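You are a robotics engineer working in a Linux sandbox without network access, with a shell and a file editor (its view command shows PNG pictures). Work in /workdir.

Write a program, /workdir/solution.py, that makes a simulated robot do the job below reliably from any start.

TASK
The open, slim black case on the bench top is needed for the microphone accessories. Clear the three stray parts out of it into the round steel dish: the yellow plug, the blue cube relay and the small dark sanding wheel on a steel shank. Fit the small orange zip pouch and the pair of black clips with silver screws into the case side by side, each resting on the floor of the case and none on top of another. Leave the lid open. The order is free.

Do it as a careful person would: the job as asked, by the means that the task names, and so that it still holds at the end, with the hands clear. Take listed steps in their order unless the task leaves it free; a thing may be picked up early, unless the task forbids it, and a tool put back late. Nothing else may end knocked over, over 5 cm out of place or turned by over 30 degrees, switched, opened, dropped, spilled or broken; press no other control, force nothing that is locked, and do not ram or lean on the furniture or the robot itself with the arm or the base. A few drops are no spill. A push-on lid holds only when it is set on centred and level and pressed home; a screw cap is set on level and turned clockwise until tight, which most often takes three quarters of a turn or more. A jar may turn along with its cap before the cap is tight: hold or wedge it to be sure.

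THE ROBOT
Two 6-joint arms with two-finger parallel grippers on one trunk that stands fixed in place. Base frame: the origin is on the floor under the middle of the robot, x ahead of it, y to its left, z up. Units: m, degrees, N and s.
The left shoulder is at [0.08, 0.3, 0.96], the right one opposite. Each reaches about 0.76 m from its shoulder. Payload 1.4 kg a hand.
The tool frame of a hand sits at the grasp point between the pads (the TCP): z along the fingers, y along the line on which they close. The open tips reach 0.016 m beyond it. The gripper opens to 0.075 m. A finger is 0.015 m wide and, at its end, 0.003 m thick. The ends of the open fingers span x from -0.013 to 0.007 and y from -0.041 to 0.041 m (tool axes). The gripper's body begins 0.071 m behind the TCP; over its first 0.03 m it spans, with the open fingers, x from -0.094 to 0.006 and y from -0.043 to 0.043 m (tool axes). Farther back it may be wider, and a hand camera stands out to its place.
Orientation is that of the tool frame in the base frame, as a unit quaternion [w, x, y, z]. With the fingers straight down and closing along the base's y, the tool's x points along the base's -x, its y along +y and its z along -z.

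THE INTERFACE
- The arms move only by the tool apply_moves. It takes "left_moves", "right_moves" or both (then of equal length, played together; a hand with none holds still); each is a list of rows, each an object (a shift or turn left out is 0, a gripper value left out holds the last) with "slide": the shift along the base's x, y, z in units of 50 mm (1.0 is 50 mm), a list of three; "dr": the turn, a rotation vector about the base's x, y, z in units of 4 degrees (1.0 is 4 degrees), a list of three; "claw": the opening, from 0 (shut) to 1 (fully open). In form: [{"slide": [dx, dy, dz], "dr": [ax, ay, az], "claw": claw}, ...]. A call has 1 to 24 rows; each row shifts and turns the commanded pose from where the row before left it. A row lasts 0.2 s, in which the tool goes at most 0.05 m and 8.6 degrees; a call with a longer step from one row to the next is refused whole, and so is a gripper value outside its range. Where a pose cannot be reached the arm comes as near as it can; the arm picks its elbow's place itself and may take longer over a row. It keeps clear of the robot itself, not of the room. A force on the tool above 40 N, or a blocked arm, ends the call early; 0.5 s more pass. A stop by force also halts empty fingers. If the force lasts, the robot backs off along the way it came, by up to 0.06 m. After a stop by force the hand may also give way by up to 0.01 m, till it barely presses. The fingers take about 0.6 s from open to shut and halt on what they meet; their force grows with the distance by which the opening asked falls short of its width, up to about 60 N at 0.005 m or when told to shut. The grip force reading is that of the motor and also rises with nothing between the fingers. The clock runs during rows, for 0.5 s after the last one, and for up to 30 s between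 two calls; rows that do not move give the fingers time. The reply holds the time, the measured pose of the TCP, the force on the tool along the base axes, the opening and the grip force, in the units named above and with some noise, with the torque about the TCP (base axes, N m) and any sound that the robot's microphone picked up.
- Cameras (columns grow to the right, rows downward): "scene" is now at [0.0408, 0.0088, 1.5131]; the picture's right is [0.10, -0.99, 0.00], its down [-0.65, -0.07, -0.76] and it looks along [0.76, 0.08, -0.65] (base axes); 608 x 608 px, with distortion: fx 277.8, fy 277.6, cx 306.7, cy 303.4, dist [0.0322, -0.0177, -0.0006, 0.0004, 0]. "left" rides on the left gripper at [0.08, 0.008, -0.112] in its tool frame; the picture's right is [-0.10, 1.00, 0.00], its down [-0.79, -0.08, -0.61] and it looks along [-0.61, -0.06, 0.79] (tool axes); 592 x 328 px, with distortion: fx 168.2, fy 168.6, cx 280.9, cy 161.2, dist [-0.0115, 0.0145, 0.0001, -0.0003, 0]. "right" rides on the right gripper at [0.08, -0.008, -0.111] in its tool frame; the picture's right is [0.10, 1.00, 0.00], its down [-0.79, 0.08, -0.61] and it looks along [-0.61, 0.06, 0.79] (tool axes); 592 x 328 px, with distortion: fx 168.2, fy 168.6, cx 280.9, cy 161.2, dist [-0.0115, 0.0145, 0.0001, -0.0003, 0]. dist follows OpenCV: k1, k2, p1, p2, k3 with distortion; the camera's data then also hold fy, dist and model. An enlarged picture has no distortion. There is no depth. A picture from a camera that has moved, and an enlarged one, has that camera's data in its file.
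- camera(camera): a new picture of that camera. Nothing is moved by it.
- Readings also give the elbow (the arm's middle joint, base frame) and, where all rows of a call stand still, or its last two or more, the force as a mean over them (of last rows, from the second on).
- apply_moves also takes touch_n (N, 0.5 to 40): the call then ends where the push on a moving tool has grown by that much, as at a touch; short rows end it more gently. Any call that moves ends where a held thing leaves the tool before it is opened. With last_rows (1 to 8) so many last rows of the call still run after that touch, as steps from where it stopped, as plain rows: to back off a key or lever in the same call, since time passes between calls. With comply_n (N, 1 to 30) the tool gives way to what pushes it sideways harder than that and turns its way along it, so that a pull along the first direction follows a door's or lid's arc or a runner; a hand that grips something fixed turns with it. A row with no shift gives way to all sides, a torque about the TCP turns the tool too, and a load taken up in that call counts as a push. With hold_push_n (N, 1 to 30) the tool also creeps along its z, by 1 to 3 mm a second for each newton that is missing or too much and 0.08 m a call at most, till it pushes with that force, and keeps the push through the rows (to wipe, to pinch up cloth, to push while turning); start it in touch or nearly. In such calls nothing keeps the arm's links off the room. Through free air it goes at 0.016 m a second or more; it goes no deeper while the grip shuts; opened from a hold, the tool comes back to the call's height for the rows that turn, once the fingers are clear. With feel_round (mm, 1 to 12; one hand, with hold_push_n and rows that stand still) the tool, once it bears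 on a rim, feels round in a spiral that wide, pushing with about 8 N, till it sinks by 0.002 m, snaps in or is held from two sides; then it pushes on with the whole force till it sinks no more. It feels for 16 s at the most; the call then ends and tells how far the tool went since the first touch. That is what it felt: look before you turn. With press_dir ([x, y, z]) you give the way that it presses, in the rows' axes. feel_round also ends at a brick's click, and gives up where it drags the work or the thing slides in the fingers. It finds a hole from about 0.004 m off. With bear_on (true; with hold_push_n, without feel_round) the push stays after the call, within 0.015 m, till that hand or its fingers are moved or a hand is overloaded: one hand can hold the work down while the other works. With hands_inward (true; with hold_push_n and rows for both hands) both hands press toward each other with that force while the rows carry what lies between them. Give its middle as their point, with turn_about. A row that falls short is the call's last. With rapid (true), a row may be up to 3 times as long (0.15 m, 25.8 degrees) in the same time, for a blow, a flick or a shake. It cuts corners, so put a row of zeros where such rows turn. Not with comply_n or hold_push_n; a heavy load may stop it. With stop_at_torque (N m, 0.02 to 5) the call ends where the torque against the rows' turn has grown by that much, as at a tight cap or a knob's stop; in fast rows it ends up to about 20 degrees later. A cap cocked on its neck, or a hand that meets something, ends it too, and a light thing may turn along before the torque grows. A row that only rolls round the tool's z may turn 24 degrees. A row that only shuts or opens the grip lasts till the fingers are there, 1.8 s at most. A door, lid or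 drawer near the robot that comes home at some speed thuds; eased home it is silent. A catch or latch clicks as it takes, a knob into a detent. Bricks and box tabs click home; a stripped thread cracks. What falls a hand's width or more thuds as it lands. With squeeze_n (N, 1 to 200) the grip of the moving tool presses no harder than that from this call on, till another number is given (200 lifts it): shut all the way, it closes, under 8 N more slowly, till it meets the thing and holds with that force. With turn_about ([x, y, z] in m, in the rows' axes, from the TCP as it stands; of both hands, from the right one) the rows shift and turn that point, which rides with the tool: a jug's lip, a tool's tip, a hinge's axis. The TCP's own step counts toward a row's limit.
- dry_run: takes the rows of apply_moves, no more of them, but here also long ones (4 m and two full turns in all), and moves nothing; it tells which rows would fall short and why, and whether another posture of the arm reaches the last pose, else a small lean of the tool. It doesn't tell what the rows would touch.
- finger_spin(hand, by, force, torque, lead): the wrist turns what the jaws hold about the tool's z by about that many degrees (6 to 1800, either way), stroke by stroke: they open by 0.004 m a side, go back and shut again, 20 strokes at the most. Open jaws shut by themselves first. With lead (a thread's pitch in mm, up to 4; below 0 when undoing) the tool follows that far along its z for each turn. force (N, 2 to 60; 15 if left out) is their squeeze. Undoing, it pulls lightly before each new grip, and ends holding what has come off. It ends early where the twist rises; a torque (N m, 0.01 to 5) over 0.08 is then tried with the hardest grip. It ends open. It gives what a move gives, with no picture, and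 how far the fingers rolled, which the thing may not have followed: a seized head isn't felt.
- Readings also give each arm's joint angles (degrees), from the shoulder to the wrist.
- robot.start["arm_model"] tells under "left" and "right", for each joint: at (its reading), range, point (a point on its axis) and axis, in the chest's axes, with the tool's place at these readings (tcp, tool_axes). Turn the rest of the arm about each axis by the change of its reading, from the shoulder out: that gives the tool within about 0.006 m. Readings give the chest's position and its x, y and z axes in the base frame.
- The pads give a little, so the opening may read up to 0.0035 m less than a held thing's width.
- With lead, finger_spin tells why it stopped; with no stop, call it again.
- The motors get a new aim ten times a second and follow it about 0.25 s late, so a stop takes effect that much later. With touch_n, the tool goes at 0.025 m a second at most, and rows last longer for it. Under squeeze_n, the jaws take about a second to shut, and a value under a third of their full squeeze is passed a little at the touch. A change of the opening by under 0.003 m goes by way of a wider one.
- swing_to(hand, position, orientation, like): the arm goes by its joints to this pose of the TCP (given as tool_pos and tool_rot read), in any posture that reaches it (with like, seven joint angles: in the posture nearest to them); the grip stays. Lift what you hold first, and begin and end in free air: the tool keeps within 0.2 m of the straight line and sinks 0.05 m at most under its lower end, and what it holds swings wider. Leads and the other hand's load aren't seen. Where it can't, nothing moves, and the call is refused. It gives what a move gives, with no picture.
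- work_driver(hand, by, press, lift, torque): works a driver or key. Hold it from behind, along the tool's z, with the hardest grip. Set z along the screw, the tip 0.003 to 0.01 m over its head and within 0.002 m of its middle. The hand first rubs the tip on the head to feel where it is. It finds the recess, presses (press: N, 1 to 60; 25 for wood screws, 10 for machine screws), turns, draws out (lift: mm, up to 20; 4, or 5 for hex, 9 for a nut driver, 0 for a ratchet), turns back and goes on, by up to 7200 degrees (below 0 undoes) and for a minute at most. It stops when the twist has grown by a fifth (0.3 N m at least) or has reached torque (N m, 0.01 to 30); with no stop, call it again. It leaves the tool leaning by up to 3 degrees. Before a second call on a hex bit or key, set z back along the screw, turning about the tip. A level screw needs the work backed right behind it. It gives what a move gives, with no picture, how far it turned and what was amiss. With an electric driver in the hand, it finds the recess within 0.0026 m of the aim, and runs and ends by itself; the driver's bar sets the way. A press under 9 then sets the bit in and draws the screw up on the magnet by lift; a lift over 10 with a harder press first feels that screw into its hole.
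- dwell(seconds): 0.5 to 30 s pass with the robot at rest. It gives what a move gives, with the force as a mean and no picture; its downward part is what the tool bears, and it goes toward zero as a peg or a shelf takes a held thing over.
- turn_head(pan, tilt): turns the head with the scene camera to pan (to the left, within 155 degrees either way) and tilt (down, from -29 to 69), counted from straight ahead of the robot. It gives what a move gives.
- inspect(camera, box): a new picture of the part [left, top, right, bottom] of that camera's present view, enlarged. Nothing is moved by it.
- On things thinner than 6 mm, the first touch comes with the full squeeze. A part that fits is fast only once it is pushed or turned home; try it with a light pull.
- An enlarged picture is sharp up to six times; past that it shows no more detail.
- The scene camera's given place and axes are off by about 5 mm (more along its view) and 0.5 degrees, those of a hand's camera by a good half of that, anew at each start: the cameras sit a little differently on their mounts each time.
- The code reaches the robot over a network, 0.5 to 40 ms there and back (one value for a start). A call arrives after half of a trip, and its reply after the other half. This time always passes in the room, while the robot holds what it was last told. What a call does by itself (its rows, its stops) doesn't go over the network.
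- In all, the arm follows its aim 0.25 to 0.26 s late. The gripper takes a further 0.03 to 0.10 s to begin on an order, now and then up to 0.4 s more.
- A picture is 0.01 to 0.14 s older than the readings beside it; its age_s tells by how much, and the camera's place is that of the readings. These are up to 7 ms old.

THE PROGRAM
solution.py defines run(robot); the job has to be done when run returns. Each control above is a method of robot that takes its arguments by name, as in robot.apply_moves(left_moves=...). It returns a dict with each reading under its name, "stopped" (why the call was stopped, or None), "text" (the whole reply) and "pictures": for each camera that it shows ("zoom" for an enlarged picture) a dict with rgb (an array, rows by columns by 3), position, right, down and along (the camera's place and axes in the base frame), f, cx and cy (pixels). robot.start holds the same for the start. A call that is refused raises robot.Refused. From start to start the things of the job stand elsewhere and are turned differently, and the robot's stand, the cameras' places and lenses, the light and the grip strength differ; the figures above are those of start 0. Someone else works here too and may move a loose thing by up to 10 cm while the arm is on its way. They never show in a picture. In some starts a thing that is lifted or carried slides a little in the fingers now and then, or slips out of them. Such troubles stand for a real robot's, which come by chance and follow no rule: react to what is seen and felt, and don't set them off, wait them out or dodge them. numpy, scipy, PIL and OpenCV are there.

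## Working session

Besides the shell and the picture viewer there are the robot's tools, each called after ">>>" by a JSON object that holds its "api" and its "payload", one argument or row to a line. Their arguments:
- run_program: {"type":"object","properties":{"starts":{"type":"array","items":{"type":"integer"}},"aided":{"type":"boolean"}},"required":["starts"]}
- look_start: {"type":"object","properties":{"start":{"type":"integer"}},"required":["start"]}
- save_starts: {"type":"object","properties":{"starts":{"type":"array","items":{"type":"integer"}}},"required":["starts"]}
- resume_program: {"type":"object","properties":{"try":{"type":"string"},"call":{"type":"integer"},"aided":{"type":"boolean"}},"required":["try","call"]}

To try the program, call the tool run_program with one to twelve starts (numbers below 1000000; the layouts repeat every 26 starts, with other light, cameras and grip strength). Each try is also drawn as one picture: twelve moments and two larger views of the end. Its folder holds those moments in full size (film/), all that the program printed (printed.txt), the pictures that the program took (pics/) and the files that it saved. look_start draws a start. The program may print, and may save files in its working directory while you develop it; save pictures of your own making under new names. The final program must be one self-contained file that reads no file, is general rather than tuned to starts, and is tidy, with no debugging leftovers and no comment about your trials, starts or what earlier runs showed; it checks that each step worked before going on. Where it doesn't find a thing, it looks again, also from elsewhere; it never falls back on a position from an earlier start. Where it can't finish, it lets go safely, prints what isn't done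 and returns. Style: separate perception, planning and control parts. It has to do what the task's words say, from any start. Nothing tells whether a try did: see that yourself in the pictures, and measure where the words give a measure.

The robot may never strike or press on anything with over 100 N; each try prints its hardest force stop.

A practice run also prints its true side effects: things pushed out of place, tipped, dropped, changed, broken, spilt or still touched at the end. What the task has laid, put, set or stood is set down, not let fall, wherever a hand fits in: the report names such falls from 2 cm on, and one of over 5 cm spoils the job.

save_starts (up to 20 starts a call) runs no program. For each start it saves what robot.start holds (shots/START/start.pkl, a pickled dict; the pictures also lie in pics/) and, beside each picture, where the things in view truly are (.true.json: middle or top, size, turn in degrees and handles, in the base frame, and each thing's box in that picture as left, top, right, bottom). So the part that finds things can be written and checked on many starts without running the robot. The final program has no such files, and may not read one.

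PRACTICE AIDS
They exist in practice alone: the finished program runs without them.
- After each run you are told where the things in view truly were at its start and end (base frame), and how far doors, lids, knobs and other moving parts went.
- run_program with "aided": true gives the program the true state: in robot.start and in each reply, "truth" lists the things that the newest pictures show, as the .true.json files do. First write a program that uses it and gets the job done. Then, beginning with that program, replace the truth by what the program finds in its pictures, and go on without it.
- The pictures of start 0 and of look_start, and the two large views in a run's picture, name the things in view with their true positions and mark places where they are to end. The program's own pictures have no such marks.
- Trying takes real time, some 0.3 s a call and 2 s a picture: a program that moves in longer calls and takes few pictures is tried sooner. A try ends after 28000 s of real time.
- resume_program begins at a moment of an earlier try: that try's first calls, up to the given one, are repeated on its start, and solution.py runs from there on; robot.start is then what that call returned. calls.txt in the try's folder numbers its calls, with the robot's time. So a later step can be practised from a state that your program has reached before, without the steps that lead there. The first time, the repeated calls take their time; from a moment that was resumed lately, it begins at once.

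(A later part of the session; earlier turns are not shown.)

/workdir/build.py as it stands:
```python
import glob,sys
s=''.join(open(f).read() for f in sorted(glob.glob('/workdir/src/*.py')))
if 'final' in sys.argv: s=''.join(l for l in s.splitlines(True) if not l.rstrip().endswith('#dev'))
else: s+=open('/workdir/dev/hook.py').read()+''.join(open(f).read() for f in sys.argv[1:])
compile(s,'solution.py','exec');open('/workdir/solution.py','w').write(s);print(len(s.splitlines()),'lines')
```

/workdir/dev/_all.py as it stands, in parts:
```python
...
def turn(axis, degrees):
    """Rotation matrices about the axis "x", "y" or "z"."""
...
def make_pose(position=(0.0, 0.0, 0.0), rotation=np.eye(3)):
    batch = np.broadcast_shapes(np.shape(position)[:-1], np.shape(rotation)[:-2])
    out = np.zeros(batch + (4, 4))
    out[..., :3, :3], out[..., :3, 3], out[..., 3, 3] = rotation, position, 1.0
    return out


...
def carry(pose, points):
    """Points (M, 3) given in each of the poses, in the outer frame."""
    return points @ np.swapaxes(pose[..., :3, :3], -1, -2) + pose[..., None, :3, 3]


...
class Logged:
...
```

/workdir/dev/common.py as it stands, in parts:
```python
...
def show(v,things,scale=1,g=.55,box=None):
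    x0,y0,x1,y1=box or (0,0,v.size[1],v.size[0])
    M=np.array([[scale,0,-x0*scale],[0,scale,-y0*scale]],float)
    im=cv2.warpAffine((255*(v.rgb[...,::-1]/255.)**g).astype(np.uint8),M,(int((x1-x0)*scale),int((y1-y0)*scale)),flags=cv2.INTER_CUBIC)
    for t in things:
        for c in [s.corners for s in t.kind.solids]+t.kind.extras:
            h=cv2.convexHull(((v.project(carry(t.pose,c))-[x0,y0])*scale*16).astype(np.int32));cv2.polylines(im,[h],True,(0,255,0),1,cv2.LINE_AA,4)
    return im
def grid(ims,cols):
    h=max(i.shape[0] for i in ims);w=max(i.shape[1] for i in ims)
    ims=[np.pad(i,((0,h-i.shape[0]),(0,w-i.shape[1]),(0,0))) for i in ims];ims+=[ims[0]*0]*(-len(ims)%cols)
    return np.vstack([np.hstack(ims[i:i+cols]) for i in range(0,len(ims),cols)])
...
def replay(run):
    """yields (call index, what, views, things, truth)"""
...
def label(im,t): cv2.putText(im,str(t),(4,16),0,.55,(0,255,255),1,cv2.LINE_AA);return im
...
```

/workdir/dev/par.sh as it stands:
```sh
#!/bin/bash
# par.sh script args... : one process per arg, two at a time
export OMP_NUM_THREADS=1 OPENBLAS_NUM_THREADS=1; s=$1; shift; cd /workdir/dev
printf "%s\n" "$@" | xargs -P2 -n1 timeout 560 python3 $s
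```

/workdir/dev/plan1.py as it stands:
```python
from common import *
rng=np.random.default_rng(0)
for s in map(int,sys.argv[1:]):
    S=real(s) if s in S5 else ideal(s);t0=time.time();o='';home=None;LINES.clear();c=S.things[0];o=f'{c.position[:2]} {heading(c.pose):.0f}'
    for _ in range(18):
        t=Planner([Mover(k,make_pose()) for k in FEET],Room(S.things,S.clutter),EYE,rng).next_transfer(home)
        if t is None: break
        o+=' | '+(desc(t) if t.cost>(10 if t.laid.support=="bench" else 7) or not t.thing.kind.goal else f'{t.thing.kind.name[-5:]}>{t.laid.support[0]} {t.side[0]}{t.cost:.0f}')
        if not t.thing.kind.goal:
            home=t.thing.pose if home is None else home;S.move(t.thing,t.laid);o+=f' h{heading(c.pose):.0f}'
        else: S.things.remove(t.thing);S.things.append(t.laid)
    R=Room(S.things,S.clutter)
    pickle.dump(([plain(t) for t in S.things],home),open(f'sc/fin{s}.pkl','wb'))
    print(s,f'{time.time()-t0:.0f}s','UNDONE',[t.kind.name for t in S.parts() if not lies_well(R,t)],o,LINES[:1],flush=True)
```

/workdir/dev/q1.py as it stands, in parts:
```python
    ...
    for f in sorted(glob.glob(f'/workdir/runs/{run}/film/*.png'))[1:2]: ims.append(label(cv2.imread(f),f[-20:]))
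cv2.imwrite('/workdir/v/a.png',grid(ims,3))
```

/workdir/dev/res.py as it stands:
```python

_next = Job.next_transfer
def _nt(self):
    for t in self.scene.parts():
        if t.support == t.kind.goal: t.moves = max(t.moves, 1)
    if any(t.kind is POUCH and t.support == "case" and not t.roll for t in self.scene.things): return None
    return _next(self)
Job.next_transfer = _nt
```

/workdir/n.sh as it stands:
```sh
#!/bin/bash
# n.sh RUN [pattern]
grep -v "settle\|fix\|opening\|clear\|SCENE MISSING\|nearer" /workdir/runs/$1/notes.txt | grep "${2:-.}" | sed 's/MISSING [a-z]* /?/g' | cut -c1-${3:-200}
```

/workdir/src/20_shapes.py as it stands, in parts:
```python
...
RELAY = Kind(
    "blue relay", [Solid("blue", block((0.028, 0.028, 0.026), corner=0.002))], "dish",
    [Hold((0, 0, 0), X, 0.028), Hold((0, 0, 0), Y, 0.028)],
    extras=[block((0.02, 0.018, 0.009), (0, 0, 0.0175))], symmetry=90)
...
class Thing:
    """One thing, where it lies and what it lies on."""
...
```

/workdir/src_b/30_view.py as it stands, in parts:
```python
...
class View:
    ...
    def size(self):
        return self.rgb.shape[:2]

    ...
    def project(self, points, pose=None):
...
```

>>> {"api": "resume_program", "payload": {
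  "try": "019_start12",
  "call": 212,
  "aided": true
}}

```text
start 12: the program ran to its end; ended at 338 s after 0 calls; force stops 0; side effects: pouch tipped; picture: runs/021_start12/film.png
truly, at the start (base frame, m): flap wheel middle [0.64, 0.173, 0.865], turned -90.0 degrees; steel parts dish middle [0.608, -0.101, 0.861], turned 11.0 degrees; relay middle [0.64, 0.24, 0.867], turned -90.0 degrees; power connector middle [0.64, 0.295, 0.861], turned -90.0 degrees; zip pouch middle [0.5, 0.362, 0.851], turned 93.0 degrees; microphone case top [0.665, 0.25, 0.854], turned -91.0 degrees; microphone clip middle [0.492, 0.157, 0.853], turned -12.0 degrees; microphone clip middle [0.468, 0.233, 0.853], turned -88.0 degrees; microphone case middle [0.665, 0.25, 0.855], turned -91.0 degrees; borescope case right catch middle [0.553, 0.538, 0.873], turned to -0.0 degrees (shut 0.0, open 85.0); tool case middle [0.589, -0.455, 0.655], turned -88.0 degrees; microphone case lid middle [0.755, 0.248, 0.929], turned to 100.0 degrees (shut 0.0, open 100.0); tool case middle [0.589, -0.455, 0.615], turned -89.0 degrees; tool case middle [0.589, -0.455, 0.575], turned -90.0 degrees; zip pouch middle [0.6, -0.255, 0.54], turned -90.0 degrees; parts box middle [0.59, -0.07, 0.615], turned -92.0 degrees
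truly, at the end (base frame, m): flap wheel middle [0.624, -0.077, 0.864], turned -14.0 degrees; steel parts dish middle [0.608, -0.101, 0.861], turned 11.0 degrees; relay middle [0.574, -0.098, 0.867], turned -123.0 degrees; power connector middle [0.63, -0.124, 0.861], turned -171.0 degrees; zip pouch middle [0.569, 0.347, 0.86], turned 77.0 degrees; microphone case top [0.666, 0.25, 0.854], turned -91.0 degrees; microphone clip middle [0.492, 0.157, 0.853], turned -12.0 degrees; microphone clip middle [0.468, 0.233, 0.853], turned -88.0 degrees; borescope case right catch middle [0.553, 0.538, 0.873], turned to -0.0 degrees (shut 0.0, open 85.0); borescope case left catch middle [0.553, 0.682, 0.873], turned to -0.0 degrees (shut 0.0, open 85.0)
truly, parts that move: borescope case right catch turns from 0 (shut) to 85 (open) degrees: -0 at the start, -0 to -0 on the way, -0 at the end; microphone case lid turns from 0 (shut) to 100 (open) degrees: 100 at the start, 100 to 100 on the way, 100 at the end; borescope case left catch turns from 0 (shut) to 85 (open) degrees: -0 at the start, -0 to -0 on the way, -0 at the end; borescope case lid turns from 0 (shut) to 108 (open) degrees: 108 at the start, 108 to 108 on the way, 108 at the end
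CRASH Traceback (most recent call last):
  File "solution.py", line 2633, in run
    try: _run(Logged(robot))
         ~~~~^^^^^^^^^^^^^^^
  File "solution.py", line 2600, in run
    Job(robot).run()
    ~~~^^^^^^^
  File "solution.py", line 2287, in __init__
    self.arms = {side: Arm(robot, side) for side in FEET}
                       ~~~^^^^^^^^^^^^^
  File "solution.py", line 2108, in __init__
    self.given_mount = inverse(self.command) @ View(robot.start["pictures"][side]).pose
                                                    ~~~~~~~~~~~~~~~~~~~~~~~^^^^^^
KeyError: 'left'
```

```bash
cd /workdir && cat >> dev/res.py <<'E'
_init = Logged.__init__
def _li(s, r):
    _init(s, r); st = dict(r.dwell(seconds=1.0)); st["pictures"] = {c: r.camera(camera=c)["pictures"][c] for c in ("scene", "left", "right")}; s.start = st
Logged.__init__ = _li
E
python3 build.py dev/res.py
```

```text
2651 lines
```

>>> {"api": "resume_program", "payload": {
  "try": "019_start12",
  "call": 212,
  "aided": true
}}

```text
start 12: the program ran to its end; ended at 485 s after 81 calls; force stops 0; side effects: none; picture: runs/022_start12/film.png
truly, at the start (base frame, m): flap wheel middle [0.64, 0.173, 0.865], turned -90.0 degrees; steel parts dish middle [0.608, -0.101, 0.861], turned 11.0 degrees; relay middle [0.64, 0.24, 0.867], turned -90.0 degrees; power connector middle [0.64, 0.295, 0.861], turned -90.0 degrees; zip pouch middle [0.5, 0.362, 0.851], turned 93.0 degrees; microphone case top [0.665, 0.25, 0.854], turned -91.0 degrees; microphone clip middle [0.492, 0.157, 0.853], turned -12.0 degrees; microphone clip middle [0.468, 0.233, 0.853], turned -88.0 degrees; microphone case middle [0.665, 0.25, 0.855], turned -91.0 degrees; borescope case right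 catch middle [0.553, 0.538, 0.873], turned to -0.0 degrees (shut 0.0, open 85.0); tool case middle [0.589, -0.455, 0.655], turned -88.0 degrees; microphone case lid middle [0.755, 0.248, 0.929], turned to 100.0 degrees (shut 0.0, open 100.0); tool case middle [0.589, -0.455, 0.615], turned -89.0 degrees; tool case middle [0.589, -0.455, 0.575], turned -90.0 degrees; zip pouch middle [0.6, -0.255, 0.54], turned -90.0 degrees; parts box middle [0.59, -0.07, 0.615], turned -92.0 degrees
truly, at the end (base frame, m): flap wheel middle [0.624, -0.077, 0.864], turned -14.0 degrees; steel parts dish middle [0.608, -0.101, 0.861], turned 11.0 degrees; relay middle [0.574, -0.098, 0.867], turned -123.0 degrees; power connector middle [0.63, -0.124, 0.861], turned -171.0 degrees; zip pouch middle [0.668, 0.302, 0.865], turned -122.0 degrees; microphone case top [0.664, 0.251, 0.854], turned -91.0 degrees; microphone clip middle [0.492, 0.157, 0.853], turned -12.0 degrees; microphone clip middle [0.468, 0.233, 0.853], turned -88.0 degrees; borescope case right catch middle [0.553, 0.538, 0.873], turned to -0.0 degrees (shut 0.0, open 85.0); borescope case left catch middle [0.553, 0.682, 0.873], turned to -0.0 degrees (shut 0.0, open 85.0)
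truly, parts that move: borescope case right catch turns from 0 (shut) to 85 (open) degrees: -0 at the start, -0 to -0 on the way, -0 at the end; microphone case lid turns from 0 (shut) to 100 (open) degrees: 100 at the start, 100 to 100 on the way, 100 at the end; borescope case left catch turns from 0 (shut) to 85 (open) degrees: -0 at the start, -0 to -0 on the way, -0 at the end; borescope case lid turns from 0 (shut) to 108 (open) degrees: 108 at the start, 108 to 108 on the way, 108 at the end
Not done: the black clip does not lie on the floor of the case; the black clip does not lie on the floor of the case.
```

>>> {"api": "resume_program", "payload": {
  "try": "019_start4",
  "call": 245,
  "aided": true
}}

```text
start 4: the program ran to its end; ended at 627 s after 105 calls; force stops 0; side effects: none; picture: runs/023_start4/film.png
truly, at the start (base frame, m): flap wheel middle [0.64, 0.123, 0.865], turned -90.0 degrees; steel parts dish middle [0.606, -0.058, 0.861], turned 7.0 degrees; relay middle [0.64, 0.19, 0.867], turned -90.0 degrees; power connector middle [0.64, 0.245, 0.861], turned -90.0 degrees; zip pouch middle [0.542, 0.323, 0.851], turned 97.0 degrees; microphone case top [0.665, 0.2, 0.854], turned -91.0 degrees; microphone clip middle [0.503, 0.082, 0.853], turned -176.0 degrees; microphone clip middle [0.493, 0.22, 0.853], turned -153.0 degrees; borescope case right catch middle [0.553, 0.488, 0.873], turned to -0.0 degrees (shut 0.0, open 85.0); microphone case middle [0.665, 0.2, 0.855], turned -91.0 degrees; tool case middle [0.589, -0.505, 0.655], turned -88.0 degrees; borescope case left catch middle [0.553, 0.632, 0.873], turned to -0.0 degrees (shut 0.0, open 85.0); microphone case lid middle [0.755, 0.198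, 0.929], turned to 100.0 degrees (shut 0.0, open 100.0); parts box middle [0.59, -0.12, 0.615], turned -92.0 degrees; tool case middle [0.589, -0.505, 0.615], turned -89.0 degrees; zip pouch middle [0.6, -0.305, 0.54], turned -90.0 degrees
truly, at the end (base frame, m): flap wheel middle [0.633, -0.066, 0.864], turned 46.0 degrees; steel parts dish middle [0.606, -0.058, 0.861], turned 8.0 degrees; relay middle [0.597, -0.079, 0.872], turned 46.0 degrees; power connector middle [0.587, -0.029, 0.861], turned -145.0 degrees; zip pouch middle [0.668, 0.256, 0.865], turned -120.0 degrees; microphone case top [0.664, 0.201, 0.854], turned -91.0 degrees; microphone clip middle [0.652, 0.15, 0.867], turned -3.0 degrees; microphone clip middle [0.663, 0.104, 0.867], turned 171.0 degrees; borescope case right catch middle [0.553, 0.488, 0.873], turned to -0.0 degrees (shut 0.0, open 85.0); borescope case left catch middle [0.553, 0.632, 0.873], turned to -0.0 degrees (shut 0.0, open 85.0)
truly, parts that move: borescope case right catch turns from 0 (shut) to 85 (open) degrees: -0 at the start, -0 to -0 on the way, -0 at the end; borescope case left catch turns from 0 (shut) to 85 (open) degrees: -0 at the start, -0 to -0 on the way, -0 at the end; microphone case lid turns from 0 (shut) to 100 (open) degrees: 100 at the start, 100 to 100 on the way, 100 at the end; borescope case lid turns from 0 (shut) to 108 (open) degrees: 108 at the start, 108 to 108 on the way, 108 at the end
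Not done: the blue relay was not found.
```

```bash
cd /workdir/dev && ../n.sh 023_start4 . 200 | head -20; sed -n 160,193p ../src/30_view.py; cat > q9.py <<'E'
from common import *
ims=[]
for run in ('023_start4',):
  n=0
  for i,w,vs,sc in replay(run):
    if w in('head','hand') and n<12:
        v=vs[-1];P=Thing(RELAY,make_pose((.585,-.079,.03),turn('z',46)))
        px=v.project(carry(P.pose,RELAY.corners));c=px.mean(0);h=np.ptp(px,axis=0).max()*1.1
        if (c>0).all() and (c<v.size[::-1]).all():
            n+=1;ims.append(label(show(v,[],300/(2*h),.9,box=(c[0]-h,c[1]-h,c[0]+h,c[1]+h)),f'{w} {i}'))
cv2.imwrite('/workdir/v/a.png',grid(ims[:18],6))
E
timeout 500 python3 q9.py
```

```text
[6] LIFT -2.999999999999999
[8] SCENE case:b(653,200,-91)0.54 dish:b(593,-59,0)0.75 plug:d(572,-30,33)0.50 wheel:d(618,-67,48)0.33 pouch:c(628,242,87U)0.57 clip:c(651,103,170)0.53 ?relay ?clip
[23] LOOK 0.64 [580.7 300.  222.5]
[26] LOOK 0.44 [634.2 -25.5 259.5]
[30] LOOK 0.6 [646.4 133.7 137.6]
[32] SCENE clip:c(662,166,-111)0.35 ?relay
[32] PLAN pouch>bench(516,208) l 4.9+12.8 [b-20 t20 w22|b-53 t53]
[50] STOP [14.1  2.4] None take that pose from this posture; short by 0.0 m and 3.0 deg
[54] SCENE clip:c(640,148,-3)0.33 pouch:b(509,213,72)0.61 ?relay
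[56] LOOK 0.52 [592.1  83.  190.2]
[59] LOOK 0.45 [645.5 302.2 195.9]
[62] LOOK 0.5 [563.7 157.2 162.8]
[64] PLAN pouch>case(654,255) l 0.8+2.8 [b0 t40 w40|b-16 t42]
[89] SCENE pouch:c(656,255,61)0.84 ?relay
[90] LOOK 0.74 [567.2 219.6 227.5]
[94] LOOK 0.5 [577.7  21.3 225.3]
[98] LOOK 0.33 [643.5 289.4 124.2]
[101] RESYNC [ -1.    0.3 -11.    0.    0.8   0.3]
[101] cpu 61 wall 251 MB 425
    @cached_property
    def materials(self):
        """For each material, how much each pixel looks like it (0 to 1)."""
        red, yellow, light = self.colour
        redder, yellower, lighter = (a - b for a, b in zip(self.colour, self.bench_colour))
        grey = ramp(red, 0.26, 0.14) * ramp(red, -0.6, -0.4)
        plain = grey * ramp(yellow, 0.4, 0.25)
        matt, around = (cv2.morphologyEx(lighter, cv2.MORPH_OPEN, disk(size)) for size in (3, 10))
        return {
            "bench": (ramp(np.abs(redder), 0.22, 0.12) * ramp(np.abs(yellower), 0.32, 0.2)
                      * ramp(yellower - redder, 0.24, 0.16) * ramp(lighter, -2.0, -1.6)),
            "case": plain * ramp(lighter, 0.6, -0.2),
            "dish": np.ones_like(light),
            "rim": np.ones_like(light),
            "yellow": ramp(yellow - red, 0.6, 0.9),
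            "blue": ramp(red + yellow, -0.7, -1.1) * ramp(lighter - yellow, -0.7, -0.3),
            "orange": (ramp(redder + yellower, 0.12, 0.32) * ramp(red, 0.22, 0.34)
                       * ramp(yellow, 0.3, 0.45) * ramp(lighter, -0.9, -0.5)),
            "black": plain * ramp(matt, -0.1, -0.55),
            "grit": plain * ramp(lighter, 0.3, -0.05) * ramp(lighter, -1.9, -1.3),
            "steel": plain * np.maximum(ramp(lighter, -1.0, -0.5), ramp(lighter - around, 0.3, 0.6)),
            "sheet": 0.6 + 0.4 * grey * ramp(lighter, -1.3, -0.9)}

    def changes_since(self, earlier):
        """The pixels that differ from those of an earlier view from the same pose."""
        change = np.log((blurred(self.rgb, 2.0) + 10) / (blurred(earlier.rgb, 2.0) + 10))
        return grown(np.abs(change - blurred(change, 25.0)).max(axis=2) > 0.25, -1)

    @cached_property
    def bare_bench(self):
        """Where the picture shows the bench top, its dark specks included."""
        return grown(grown(grown(self.materials["bench"] > 0.5, -1), 6), -8)
```

View /workdir/v/a.png

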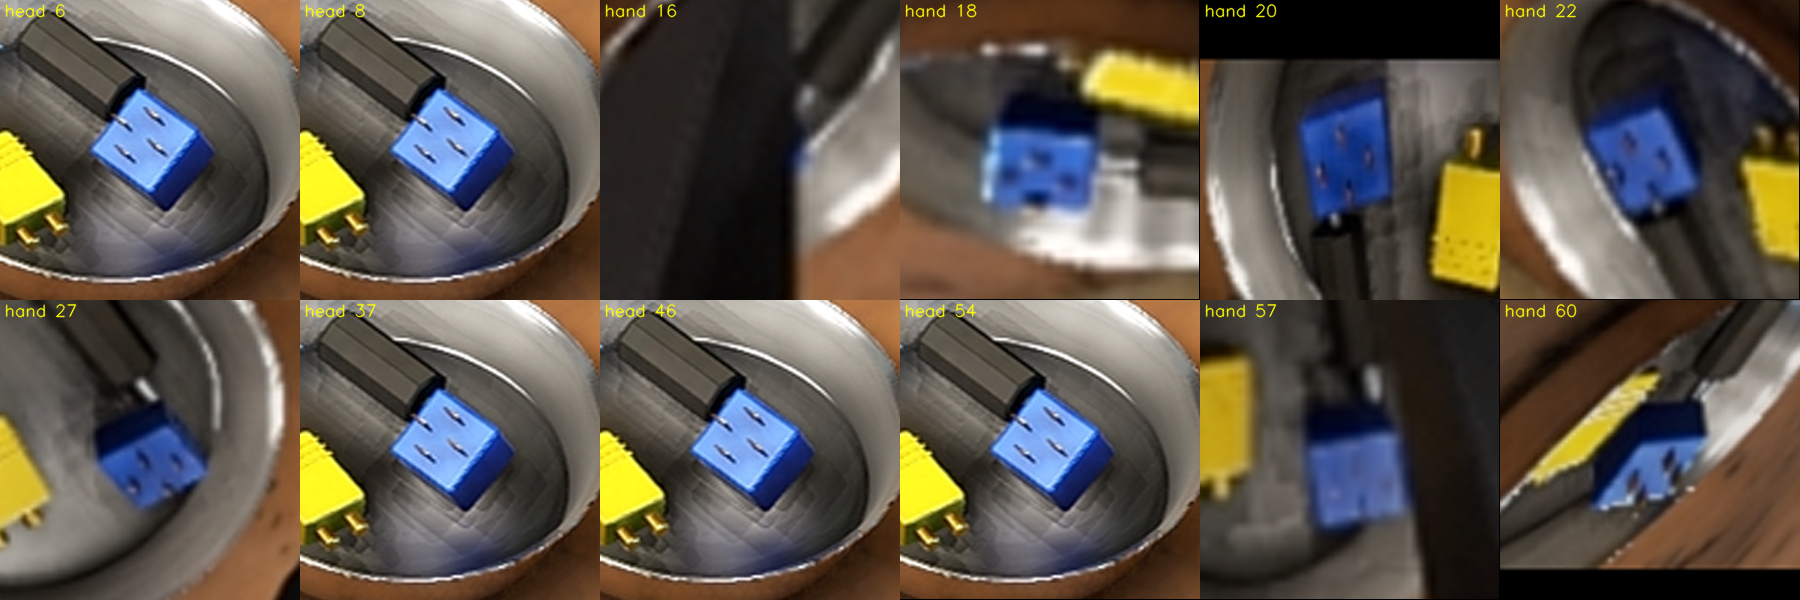

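```bash
cd /workdir && python3 build.py final && python3 dev/lint.py; awk 'length>104' solution.py | head; grep -n "note(\|keep(\|report(\|#dev\|print(" solution.py; dev/par.sh plan1.py 0 1 2 3 5 7 9 10 13 15 20 24 25 | cut -c1-330
```

```text
2580 lines
unused [('__init__', 126), ('__init__', 495), ('__init__', 678), ('__init__', 711), ('__init__', 815), ('__init__', 1065), ('__init__', 1165), ('__init__', 1244), ('__init__', 1837), ('__init__', 2077), ('__init__', 2101), ('__init__', 2275)]
undefined {'refusal'}
2576:        print(f"Not done: {undone}." if undone else "The job is done.")
Still running in the background as job /tmp/bash_jobs.1000/4a7c6cac41c9 (pid 10140).
```

```bash
sleep 60; ps aux | grep plan1 | grep -v grep | cut -c1-150; cat /tmp/bash_jobs.1000/4a7c6cac41c9/stdout
```

```text
2580 lines
unused [('__init__', 126), ('__init__', 495), ('__init__', 678), ('__init__', 711), ('__init__', 815), ('__init__', 1065), ('__init__', 1165), ('__init__', 1244), ('__init__', 1837), ('__init__', 2077), ('__init__', 2101), ('__init__', 2275)]
undefined {'refusal'}
2576:        print(f"Not done: {undone}." if undone else "The job is done.")
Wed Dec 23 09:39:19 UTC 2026
1 11s UNDONE [] [0.67 0.25] -91 | relay>d l4 |  plug>d l6 | wheel>dish(591,-156) l 9.0+3.8 [b0 t50 w44|b6 t55] | pouch>c l3 |  clip>c l1 |  clip>c l2 []
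0 24s UNDONE [] [0.67 0.2 ] -91 | relay>b l5 | relay>d r1 |  plug>b l7 |  plug>d r2 | wheel>bench(524,-19) l 5.3+5.9 [b-25 t25 w22|b20 t20] | wheel>d r2 | pouch>c l4 |  clip>c l1 |  clip>c l2 []
2 22s UNDONE [] [0.67 0.2 ] -91 | relay>d l5 |  plug>b l6 |  plug>d r1 | wheel>bench(513,7) l 5.3+5.2 [b-25 t25 w22|b-12 t12] | wheel>d r2 | pouch>c l3 |  clip>c l1 |  clip>c l1 []
3 12s UNDONE [] [0.66 0.25] -94 | relay>d l2 |  plug>d l3 | wheel>dish(504,16) l 4.9+2.6 [b-20 t20 w22|b-17 t17] | pouch>c l3 |  clip>c l1 |  clip>c l1 []
7 12s UNDONE [] [0.67 0.15] -91 | relay>d l3 |  plug>d l6 | wheel>dish(544,-160) l 8.1+4.8 [b-5 t40 w44|b6 t48] | pouch>c l4 |  clip>c l2 |  clip>c l1 []
9 26s UNDONE [] [0.67 0.2 ] -91 | relay>b l5 | relay>d r1 |  plug>b l5 |  plug>d r2 | wheel>bench(531,-47) l 5.3+5.3 [b-25 t25 w22|b-24 t24] | wheel>d r2 | pouch>c l3 |  clip>c l1 |  clip>c l2 []
5 254s UNDONE [] [0.67 0.09] 92 | pouch>b l5 |  clip>b l7 |  clip>b l7 | case>bench(561,114) l 2.8+2.8 [b15 t42 w26|b15 t42] h167 | relay>dish(568,-140) l 2.7+5.8 [b5 t45 w28|b8 t52] |  plug>b l10 |  plug>d r1 | wheel>dish(559,-191) l 1.9+9.1 [b0 t45 w22|b-14 t53] | pouch>c l1 |  clip>c l1 |  clip>c l2 | case>bench(665,94) l 3.7
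10 267s UNDONE [] [0.64 0.21] 98 | pouch>b l8 |  clip>b l5 |  clip>b l7 | case>bench(559,233) l 2.3+2.3 [b10 t46 w26|b10 t46] h173 | wheel>dish(603,-101) l 1.9+6.7 [b0 t45 w22|b-5 t46] | relay>bench(491,60) l 1.4+8.7 [b5 t16 w28|b3 t15] | relay>d r2 |  plug>dish(624,-68) l 2.1+7.9 [b0 t40 w26|b12 t51] | pouch>c l1 |  clip>c l5 |
13 94s UNDONE [] [0.69 0.24] -6 | pouch>b l6 |  clip>b l6 | case>bench(586,238) l 0.8+0.6 [b-5 t21 w9|b-5 t21] h-6 | relay>d l3 | wheel>d l5 |  plug>dish(633,-40) l 2.0+5.3 [b0 t40 w26|b20 t49] | pouch>c l1 |  clip>c l2 |  clip>c l5 | case>bench(689,226) l 0.6+2.2 [b-5 t21 w9|b-5 t21] h-6 ['[-1]    nearer 60.4 12 [(12.5), (12.5)
15 155s UNDONE [] [0.64 0.18] 79 | pouch>b l6 |  clip>b l6 |  clip>b l7 | case>bench(562,178) l 6.5+7.0 [b-20 t32 w26|b-20 t32] h19 |  plug>d r4 | relay>b l7 | relay>d r2 | wheel>b l7 | wheel>d r3 | pouch>c l5 |  clip>c l2 |  clip>c l2 | case>bench(638,178) l 4.3+6.7 [b-15 t25 w26|b-15 t25] h67 ['[-1]    nearer inf 9 [(22.8), (2
24 103s UNDONE [] [0.69 0.15] 4 | pouch>b l5 |  clip>b l5 | case>bench(557,151) l 3.5+3.5 [b0 t45 w9|b0 t45] h4 |  plug>d r4 | relay>b l7 | relay>d r2 | wheel>b l7 | wheel>d r2 | pouch>c l4 |  clip>c l3 |  clip>c r4 | case>bench(686,151) l 2.2+2.6 [b0 t45 w9|b0 t45] h4 ['[-1]    nearer 82.2 12 [(16.5), (17.8), (19.2), (19.6)]']
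20 244s UNDONE [] [0.65 0.2 ] 100 | pouch>b l7 |  clip>b l7 |  clip>b l10 | case>bench(558,221) l 1.8+1.8 [b10 t36 w26|b10 t36] h175 | wheel>dish(589,-125) l 1.3+5.7 [b0 t40 w22|b9 t47] |  plug>b l10 |  plug>d r2 | relay>dish(544,-140) l 2.3+8.3 [b5 t40 w28|b-9 t48] | pouch>c l4 |  clip>c l2 |  clip>c l4 | case>bench(643,201) l 
25 118s UNDONE [] [0.7  0.16] 1 |  clip>b l4 |  clip>b l6 | case>bench(556,136) l 3.0+3.0 [b0 t45 w9|b0 t45] h1 | relay>d l4 |  plug>d r5 | wheel>dish(511,-182) l 2.0+5.5 [b0 t45 w22|b-5 t51] | pouch>b l8 | pouch>c l7 |  clip>c l2 |  clip>c l5 | case>bench(687,156) l 1.6+4.1 [b10 t18 w9|b10 t18] h-11 ['[-1]    nearer 82.2 12 [(1
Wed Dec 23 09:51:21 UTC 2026
```

```bash
cd /workdir && cp solution.py final_b.py && rm -rf src_b && cp -r src src_b && python3 -c "print([(s,s%26) for s in (2613,2605,2620,2624,2603,2608,2622)])"
```

```text
[(2613, 13), (2605, 5), (2620, 20), (2624, 24), (2603, 3), (2608, 8), (2622, 22)]
```

>>> {"api": "run_program", "payload": {
  "starts": [2613,2605,2620,2624,2603,2608,2622]
}}

```text
start 2613: the program ran to its end; ended at 553 s after 287 calls; force stops 0; side effects: none; picture: runs/024_start2613/film.png
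truly, at the start (base frame, m): flap wheel middle [0.771, 0.208, 0.865], turned -6.0 degrees; steel parts dish middle [0.629, -0.013, 0.861], turned -6.0 degrees; relay middle [0.703, 0.215, 0.867], turned -6.0 degrees; power connector middle [0.649, 0.221, 0.861], turned -6.0 degrees; zip pouch middle [0.503, 0.309, 0.851], turned 78.0 degrees; microphone case top [0.696, 0.241, 0.854], turned -7.0 degrees; microphone clip middle [0.522, 0.118, 0.853], turned 175.0 degrees; microphone clip middle [0.477, 0.198, 0.853], turned 62.0 degrees; borescope case right catch middle [0.553, 0.488, 0.873], turned to -0.0 degrees (shut 0.0, open 85.0); microphone case middle [0.696, 0.241, 0.855], turned -7.0 degrees; microphone case lid middle [0.707, 0.331, 0.929], turned to 100.0 degrees (shut 0.0, open 100.0); tool case middle [0.589, -0.505, 0.655], turned -88.0 degrees; borescope case left catch middle [0.553, 0.632, 0.873], turned to -0.0 degrees (shut 0.0, open 85.0); parts box middle [0.59, -0.12, 0.615], turned -92.0 degrees; tool case middle [0.589, -0.505, 0.615], turned -89.0 degrees; zip pouch middle [0.6, -0.305, 0.54], turned -90.0 degrees
truly, at the end (base frame, m): flap wheel middle [0.645, -0.011, 0.864], turned -1.0 degrees; steel parts dish middle [0.628, -0.013, 0.861], turned -7.0 degrees; relay middle [0.592, -0.004, 0.867], turned -28.0 degrees; power connector middle [0.637, 0.021, 0.861], turned -58.0 degrees; zip pouch middle [0.74, 0.221, 0.865], turned -12.0 degrees; microphone case top [0.684, 0.234, 0.854], turned -8.0 degrees; microphone clip middle [0.65, 0.26, 0.867], turned 169.0 degrees; microphone clip middle [0.644, 0.218, 0.867], turned -10.0 degrees; borescope case right catch middle [0.554, 0.488, 0.873], turned to -0.0 degrees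 (shut 0.0, open 85.0); borescope case left catch middle [0.554, 0.632, 0.873], turned to -0.0 degrees (shut 0.0, open 85.0)
truly, parts that move: borescope case right catch turns from 0 (shut) to 85 (open) degrees: -0 at the start, -0 to -0 on the way, -0 at the end; microphone case lid turns from 0 (shut) to 100 (open) degrees: 100 at the start, 100 to 100 on the way, 100 at the end; borescope case left catch turns from 0 (shut) to 85 (open) degrees: -0 at the start, -0 to -0 on the way, -0 at the end; borescope case lid turns from 0 (shut) to 108 (open) degrees: 108 at the start, 108 to 108 on the way, 108 at the end
The job is done.

start 2605: the program ran to its end; ended at 766 s after 333 calls; force stops 0; side effects: none; picture: runs/024_start2605/film.png
truly, at the start (base frame, m): steel parts dish middle [0.57, -0.178, 0.861], turned -36.0 degrees; power connector middle [0.697, 0.04, 0.861], turned 93.0 degrees; zip pouch middle [0.501, 0.241, 0.851], turned -28.0 degrees; microphone clip middle [0.528, 0.017, 0.853], turned -165.0 degrees; microphone clip middle [0.513, 0.113, 0.853], turned 168.0 degrees; borescope case right catch middle [0.553, 0.438, 0.873], turned to -0.0 degrees (shut 0.0, open 85.0); microphone case lid middle [0.579, 0.079, 0.929], turned to 100.0 degrees (shut 0.0, open 100.0); borescope case left catch middle [0.553, 0.582, 0.873], turned to -0.0 degrees (shut 0.0, open 85.0); microphone case middle [0.669, 0.083, 0.855], turned 92.0 degrees; parts box middle [0.59, -0.17, 0.615], turned -92.0 degrees; borescope case middle [0.718, 0.51, 0.867], turned -90.0 degrees; tool case middle [0.589, -0.555, 0.655], turned -88.0 degrees; zip pouch middle [0.6, -0.355, 0.54], turned -90.0 degrees; borescope middle [0.708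, 0.512, 0.868], turned -87.0 degrees; tool case middle [0.589, -0.555, 0.615], turned -89.0 degrees; zip pouch middle [0.79, 0.48, 0.866], turned -88.0 degrees
truly, at the end (base frame, m): flap wheel middle [0.607, -0.189, 0.864], turned -124.0 degrees; steel parts dish middle [0.57, -0.178, 0.861], turned -36.0 degrees; relay middle [0.582, -0.162, 0.867], turned 128.0 degrees; power connector middle [0.545, -0.191, 0.861], turned 162.0 degrees; zip pouch middle [0.676, 0.016, 0.865], turned -89.0 degrees; microphone case top [0.658, 0.081, 0.854], turned 93.0 degrees; microphone clip middle [0.649, 0.097, 0.867], turned 17.0 degrees; microphone clip middle [0.628, 0.155, 0.867], turned -81.0 degrees; borescope case right catch middle [0.553, 0.438, 0.873], turned to -0.0 degrees (shut 0.0, open 85.0); borescope case left catch middle [0.553, 0.582, 0.873], turned to -0.0 degrees (shut 0.0, open 85.0); borescope middle [0.708, 0.512, 0.868], turned -87.0 degrees
truly, parts that move: borescope case right catch turns from 0 (shut) to 85 (open) degrees: -0 at the start, -0 to -0 on the way, -0 at the end; microphone case lid turns from 0 (shut) to 100 (open) degrees: 100 at the start, 98.6 to 100 on the way, 99.8 at the end; borescope case left catch turns from 0 (shut) to 85 (open) degrees: -0 at the start, -0 to -0 on the way, -0 at the end; borescope case lid turns from 0 (shut) to 108 (open) degrees: 108 at the start, 108 to 108 on the way, 108 at the end
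The job is done.

start 2620: the program ran to its end; ended at 786 s after 393 calls; force stops 0; side effects: none; picture: runs/024_start2620/film.png
truly, at the start (base frame, m): steel parts dish middle [0.574, -0.152, 0.861], turned -6.0 degrees; power connector middle [0.684, 0.157, 0.861], turned 100.0 degrees; zip pouch middle [0.5, 0.281, 0.851], turned 13.0 degrees; microphone clip middle [0.504, 0.114, 0.853], turned -29.0 degrees; microphone clip middle [0.479, 0.22, 0.853], turned 6.0 degrees; microphone case lid middle [0.562, 0.182, 0.929], turned to 100.0 degrees (shut 0.0, open 100.0); borescope case right catch middle [0.553, 0.488, 0.873], turned to -0.0 degrees (shut 0.0, open 85.0); microphone case middle [0.651, 0.197, 0.855], turned 99.0 degrees; tool case middle [0.589, -0.505, 0.655], turned -88.0 degrees; borescope case left catch middle [0.553, 0.632, 0.873], turned to -0.0 degrees (shut 0.0, open 85.0); parts box middle [0.59, -0.12, 0.615], turned -92.0 degrees; tool case middle [0.589, -0.505, 0.615], turned -89.0 degrees; zip pouch middle [0.6, -0.305, 0.54], turned -90.0 degrees; borescope case middle [0.718, 0.56, 0.867], turned -90.0 degrees; tool case middle [0.589, -0.505, 0.575], turned -90.0 degrees; borescope middle [0.708, 0.562, 0.868], turned -87.0 degrees
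truly, at the end (base frame, m): flap wheel middle [0.578, -0.182, 0.864], turned -172.0 degrees; steel parts dish middle [0.574, -0.152, 0.861], turned -6.0 degrees; relay middle [0.559, -0.135, 0.867], turned 149.0 degrees; power connector middle [0.608, -0.148, 0.861], turned 179.0 degrees; zip pouch middle [0.639, 0.125, 0.865], turned -85.0 degrees; microphone case top [0.641, 0.192, 0.854], turned 100.0 degrees; microphone clip middle [0.614, 0.284, 0.867], turned -169.0 degrees; microphone clip middle [0.613, 0.225, 0.867], turned -76.0 degrees; borescope case right catch middle [0.553, 0.488, 0.873], turned to -0.0 degrees (shut 0.0, open 85.0); borescope case left catch middle [0.553, 0.632, 0.873], turned to -0.0 degrees (shut 0.0, open 85.0); microphone case lid middle [0.553, 0.177, 0.929], turned to 99.3 degrees (shut 0.0, open 100.0)
truly, parts that move: microphone case lid turns from 0 (shut) to 100 (open) degrees: 100 at the start, 98.9 to 100 on the way, 99.3 at the end; borescope case right catch turns from 0 (shut) to 85 (open) degrees: -0 at the start, -0 to -0 on the way, -0 at the end; borescope case left catch turns from 0 (shut) to 85 (open) degrees: -0 at the start, -0 to -0 on the way, -0 at the end; borescope case lid turns from 0 (shut) to 108 (open) degrees: 108 at the start, 108 to 108 on the way, 108 at the end
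The job is done.

start 2624: the program ran to its end; ended at 662 s after 369 calls; force stops 0; side effects: none; picture: runs/024_start2624/film.png
truly, at the start (base frame, m): flap wheel middle [0.774, 0.129, 0.865], turned 4.0 degrees; steel parts dish middle [0.609, -0.166, 0.861], turned 132.0 degrees; relay middle [0.707, 0.124, 0.867], turned 4.0 degrees; power connector middle [0.652, 0.12, 0.861], turned 4.0 degrees; zip pouch middle [0.52, 0.25, 0.851], turned -90.0 degrees; microphone case top [0.695, 0.148, 0.854], turned 3.0 degrees; microphone clip middle [0.484, 0.048, 0.853], turned 163.0 degrees; microphone clip middle [0.491, 0.145, 0.853], turned -27.0 degrees; borescope case right catch middle [0.553, 0.438, 0.873], turned to -0.0 degrees (shut 0.0, open 85.0); microphone case lid middle [0.69, 0.238, 0.929], turned to 100.0 degrees (shut 0.0, open 100.0); borescope case left catch middle [0.553, 0.582, 0.873], turned to -0.0 degrees (shut 0.0, open 85.0); microphone case middle [0.695, 0.148, 0.855], turned 3.0 degrees; parts box middle [0.59, -0.17, 0.615], turned -92.0 degrees; borescope case middle [0.718, 0.51, 0.867], turned -90.0 degrees; tool case middle [0.589, -0.555, 0.655], turned -88.0 degrees; zip pouch middle [0.6, -0.355, 0.54], turned -90.0 degrees
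truly, at the end (base frame, m): flap wheel middle [0.631, -0.19, 0.864], turned 39.0 degrees; steel parts dish middle [0.609, -0.166, 0.861], turned 132.0 degrees; relay middle [0.587, -0.147, 0.867], turned -72.0 degrees; power connector middle [0.624, -0.139, 0.861], turned 16.0 degrees; zip pouch middle [0.747, 0.136, 0.865], turned 2.0 degrees; microphone case top [0.691, 0.148, 0.854], turned 2.0 degrees; microphone clip middle [0.655, 0.17, 0.867], turned -178.0 degrees; microphone clip middle [0.645, 0.124, 0.867], turned 6.0 degrees; borescope case right catch middle [0.553, 0.438, 0.873], turned to -0.0 degrees (shut 0.0, open 85.0); borescope case left catch middle [0.553, 0.582, 0.873], turned to -0.0 degrees (shut 0.0, open 85.0)
truly, parts that move: borescope case right catch turns from 0 (shut) to 85 (open) degrees: -0 at the start, -0 to -0 on the way, -0 at the end; microphone case lid turns from 0 (shut) to 100 (open) degrees: 100 at the start, 99.9 to 100 on the way, 100 at the end; borescope case left catch turns from 0 (shut) to 85 (open) degrees: -0 at the start, -0 to -0 on the way, -0 at the end; borescope case lid turns from 0 (shut) to 108 (open) degrees: 108 at the start, 108 to 108 on the way, 108 at the end
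The job is done.

start 2603: the program ran to its end; ended at 312 s after 191 calls; force stops 0; side effects: none; picture: runs/024_start2603/film.png
truly, at the start (base frame, m): flap wheel middle [0.62, 0.171, 0.864], turned -93.0 degrees; steel parts dish middle [0.513, -0.004, 0.861], turned 177.0 degrees; relay middle [0.629, 0.239, 0.867], turned -93.0 degrees; power connector middle [0.632, 0.293, 0.861], turned -93.0 degrees; zip pouch middle [0.51, 0.34, 0.851], turned 159.0 degrees; microphone case top [0.654, 0.247, 0.854], turned -94.0 degrees; microphone clip middle [0.506, 0.164, 0.853], turned -59.0 degrees; microphone clip middle [0.511, 0.246, 0.853], turned -45.0 degrees; microphone case middle [0.654, 0.247, 0.855], turned -94.0 degrees; borescope case right catch middle [0.553, 0.538, 0.873], turned to -0.0 degrees (shut 0.0, open 85.0); tool case middle [0.589, -0.455, 0.655], turned -88.0 degrees; microphone case lid middle [0.744, 0.24, 0.929], turned to 99.8 degrees (shut 0.0, open 100.0); tool case middle [0.589, -0.455, 0.615], turned -89.0 degrees; tool case middle [0.589, -0.455, 0.575], turned -90.0 degrees; zip pouch middle [0.6, -0.255, 0.54], turned -90.0 degrees; parts box middle [0.59, -0.07, 0.615], turned -92.0 degrees
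truly, at the end (base frame, m): flap wheel middle [0.513, 0.018, 0.864], turned 75.0 degrees; steel parts dish middle [0.513, -0.004, 0.861], turned 177.0 degrees; relay middle [0.547, -0.004, 0.867], turned -127.0 degrees; power connector middle [0.504, -0.039, 0.861], turned 173.0 degrees; zip pouch middle [0.661, 0.315, 0.865], turned -126.0 degrees; microphone case top [0.654, 0.247, 0.854], turned -94.0 degrees; microphone clip middle [0.646, 0.154, 0.867], turned -16.0 degrees; microphone clip middle [0.65, 0.205, 0.867], turned -4.0 degrees; borescope case right catch middle [0.553, 0.538, 0.873], turned to -0.0 degrees (shut 0.0, open 85.0); borescope case left catch middle [0.553, 0.682, 0.873], turned to -0.0 degrees (shut 0.0, open 85.0)
truly, parts that move: borescope case right catch turns from 0 (shut) to 85 (open) degrees: -0 at the start, -0 to -0 on the way, -0 at the end; microphone case lid turns from 0 (shut) to 100 (open) degrees: 99.8 at the start, 99.8 to 99.9 on the way, 99.9 at the end; borescope case left catch turns from 0 (shut) to 85 (open) degrees: -0 at the start, -0 to -0 on the way, -0 at the end; borescope case lid turns from 0 (shut) to 108 (open) degrees: 108 at the start, 108 to 108 on the way, 108 at the end
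The job is done.

start 2608: the program ran to its end; ended at 393 s after 245 calls; force stops 0; side effects: none; picture: runs/024_start2608/film.png
truly, at the start (base frame, m): flap wheel middle [0.64, 0.123, 0.865], turned -90.0 degrees; steel parts dish middle [0.546, -0.169, 0.861], turned 175.0 degrees; relay middle [0.64, 0.19, 0.867], turned -90.0 degrees; power connector middle [0.64, 0.245, 0.861], turned -90.0 degrees; zip pouch middle [0.539, 0.295, 0.851], turned 129.0 degrees; microphone case top [0.665, 0.2, 0.854], turned -91.0 degrees; microphone clip middle [0.548, 0.083, 0.853], turned -107.0 degrees; microphone clip middle [0.49, 0.183, 0.853], turned -9.0 degrees; borescope case right catch middle [0.553, 0.488, 0.873], turned to -0.0 degrees (shut 0.0, open 85.0); microphone case middle [0.665, 0.2, 0.855], turned -91.0 degrees; tool case middle [0.589, -0.505, 0.655], turned -88.0 degrees; borescope case left catch middle [0.553, 0.632, 0.873], turned to -0.0 degrees (shut 0.0, open 85.0); microphone case lid middle [0.755, 0.198, 0.929], turned to 100.0 degrees (shut 0.0, open 100.0); parts box middle [0.59, -0.12, 0.615], turned -92.0 degrees; tool case middle [0.589, -0.505, 0.615], turned -89.0 degrees; zip pouch middle [0.6, -0.305, 0.54], turned -90.0 degrees
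truly, at the end (base frame, m): flap wheel middle [0.569, -0.193, 0.864], turned -139.0 degrees; steel parts dish middle [0.546, -0.169, 0.861], turned 175.0 degrees; relay middle [0.573, -0.152, 0.867], turned -128.0 degrees; power connector middle [0.52, -0.174, 0.861], turned -129.0 degrees; zip pouch middle [0.666, 0.145, 0.865], turned 114.0 degrees; microphone case top [0.666, 0.201, 0.854], turned -91.0 degrees; microphone clip middle [0.657, 0.228, 0.867], turned -1.0 degrees; microphone clip middle [0.663, 0.289, 0.867], turned 0.0 degrees; borescope case right catch middle [0.553, 0.488, 0.873], turned to -0.0 degrees (shut 0.0, open 85.0); borescope case left catch middle [0.553, 0.632, 0.873], turned to -0.0 degrees (shut 0.0, open 85.0)
truly, parts that move: borescope case right catch turns from 0 (shut) to 85 (open) degrees: -0 at the start, -0 to -0 on the way, -0 at the end; borescope case left catch turns from 0 (shut) to 85 (open) degrees: -0 at the start, -0 to -0 on the way, -0 at the end; microphone case lid turns from 0 (shut) to 100 (open) degrees: 100 at the start, 100 to 100 on the way, 100 at the end; borescope case lid turns from 0 (shut) to 108 (open) degrees: 108 at the start, 108 to 108 on the way, 108 at the end
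The job is done.

start 2622: the program ran to its end; ended at 312 s after 188 calls; force stops 0; side effects: none; picture: runs/024_start2622/film.png
truly, at the start (base frame, m): flap wheel middle [0.64, 0.173, 0.865], turned -90.0 degrees; steel parts dish middle [0.539, -0.019, 0.861], turned 50.0 degrees; relay middle [0.64, 0.24, 0.867], turned -90.0 degrees; power connector middle [0.64, 0.295, 0.861], turned -90.0 degrees; zip pouch middle [0.526, 0.378, 0.851], turned 112.0 degrees; microphone case top [0.665, 0.25, 0.854], turned -91.0 degrees; microphone clip middle [0.545, 0.175, 0.853], turned -169.0 degrees; microphone clip middle [0.54, 0.266, 0.853], turned -34.0 degrees; microphone case middle [0.665, 0.25, 0.855], turned -91.0 degrees; borescope case right catch middle [0.553, 0.538, 0.873], turned to -0.0 degrees (shut 0.0, open 85.0); tool case middle [0.589, -0.455, 0.655], turned -88.0 degrees; microphone case lid middle [0.755, 0.248, 0.929], turned to 100.0 degrees (shut 0.0, open 100.0); tool case middle [0.589, -0.455, 0.615], turned -89.0 degrees; tool case middle [0.589, -0.455, 0.575], turned -90.0 degrees; zip pouch middle [0.6, -0.255, 0.54], turned -90.0 degrees; parts box middle [0.59, -0.07, 0.615], turned -92.0 degrees
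truly, at the end (base frame, m): flap wheel middle [0.51, -0.016, 0.864], turned -120.0 degrees; steel parts dish middle [0.539, -0.019, 0.861], turned 50.0 degrees; relay middle [0.54, -0.014, 0.867], turned -106.0 degrees; power connector middle [0.573, -0.03, 0.861], turned -108.0 degrees; zip pouch middle [0.665, 0.211, 0.865], turned 118.0 degrees; microphone case top [0.665, 0.249, 0.854], turned -91.0 degrees; microphone clip middle [0.673, 0.343, 0.867], turned -173.0 degrees; microphone clip middle [0.673, 0.301, 0.867], turned 11.0 degrees; borescope case right catch middle [0.553, 0.538, 0.873], turned to -0.0 degrees (shut 0.0, open 85.0); borescope case left catch middle [0.553, 0.682, 0.873], turned to -0.0 degrees (shut 0.0, open 85.0)
truly, parts that move: borescope case right catch turns from 0 (shut) to 85 (open) degrees: -0 at the start, -0 to -0 on the way, -0 at the end; microphone case lid turns from 0 (shut) to 100 (open) degrees: 100 at the start, 100 to 100 on the way, 100 at the end; borescope case left catch turns from 0 (shut) to 85 (open) degrees: -0 at the start, -0 to -0 on the way, -0 at the end; borescope case lid turns from 0 (shut) to 108 (open) degrees: 108 at the start, 108 to 108 on the way, 108 at the end
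The job is done.
```

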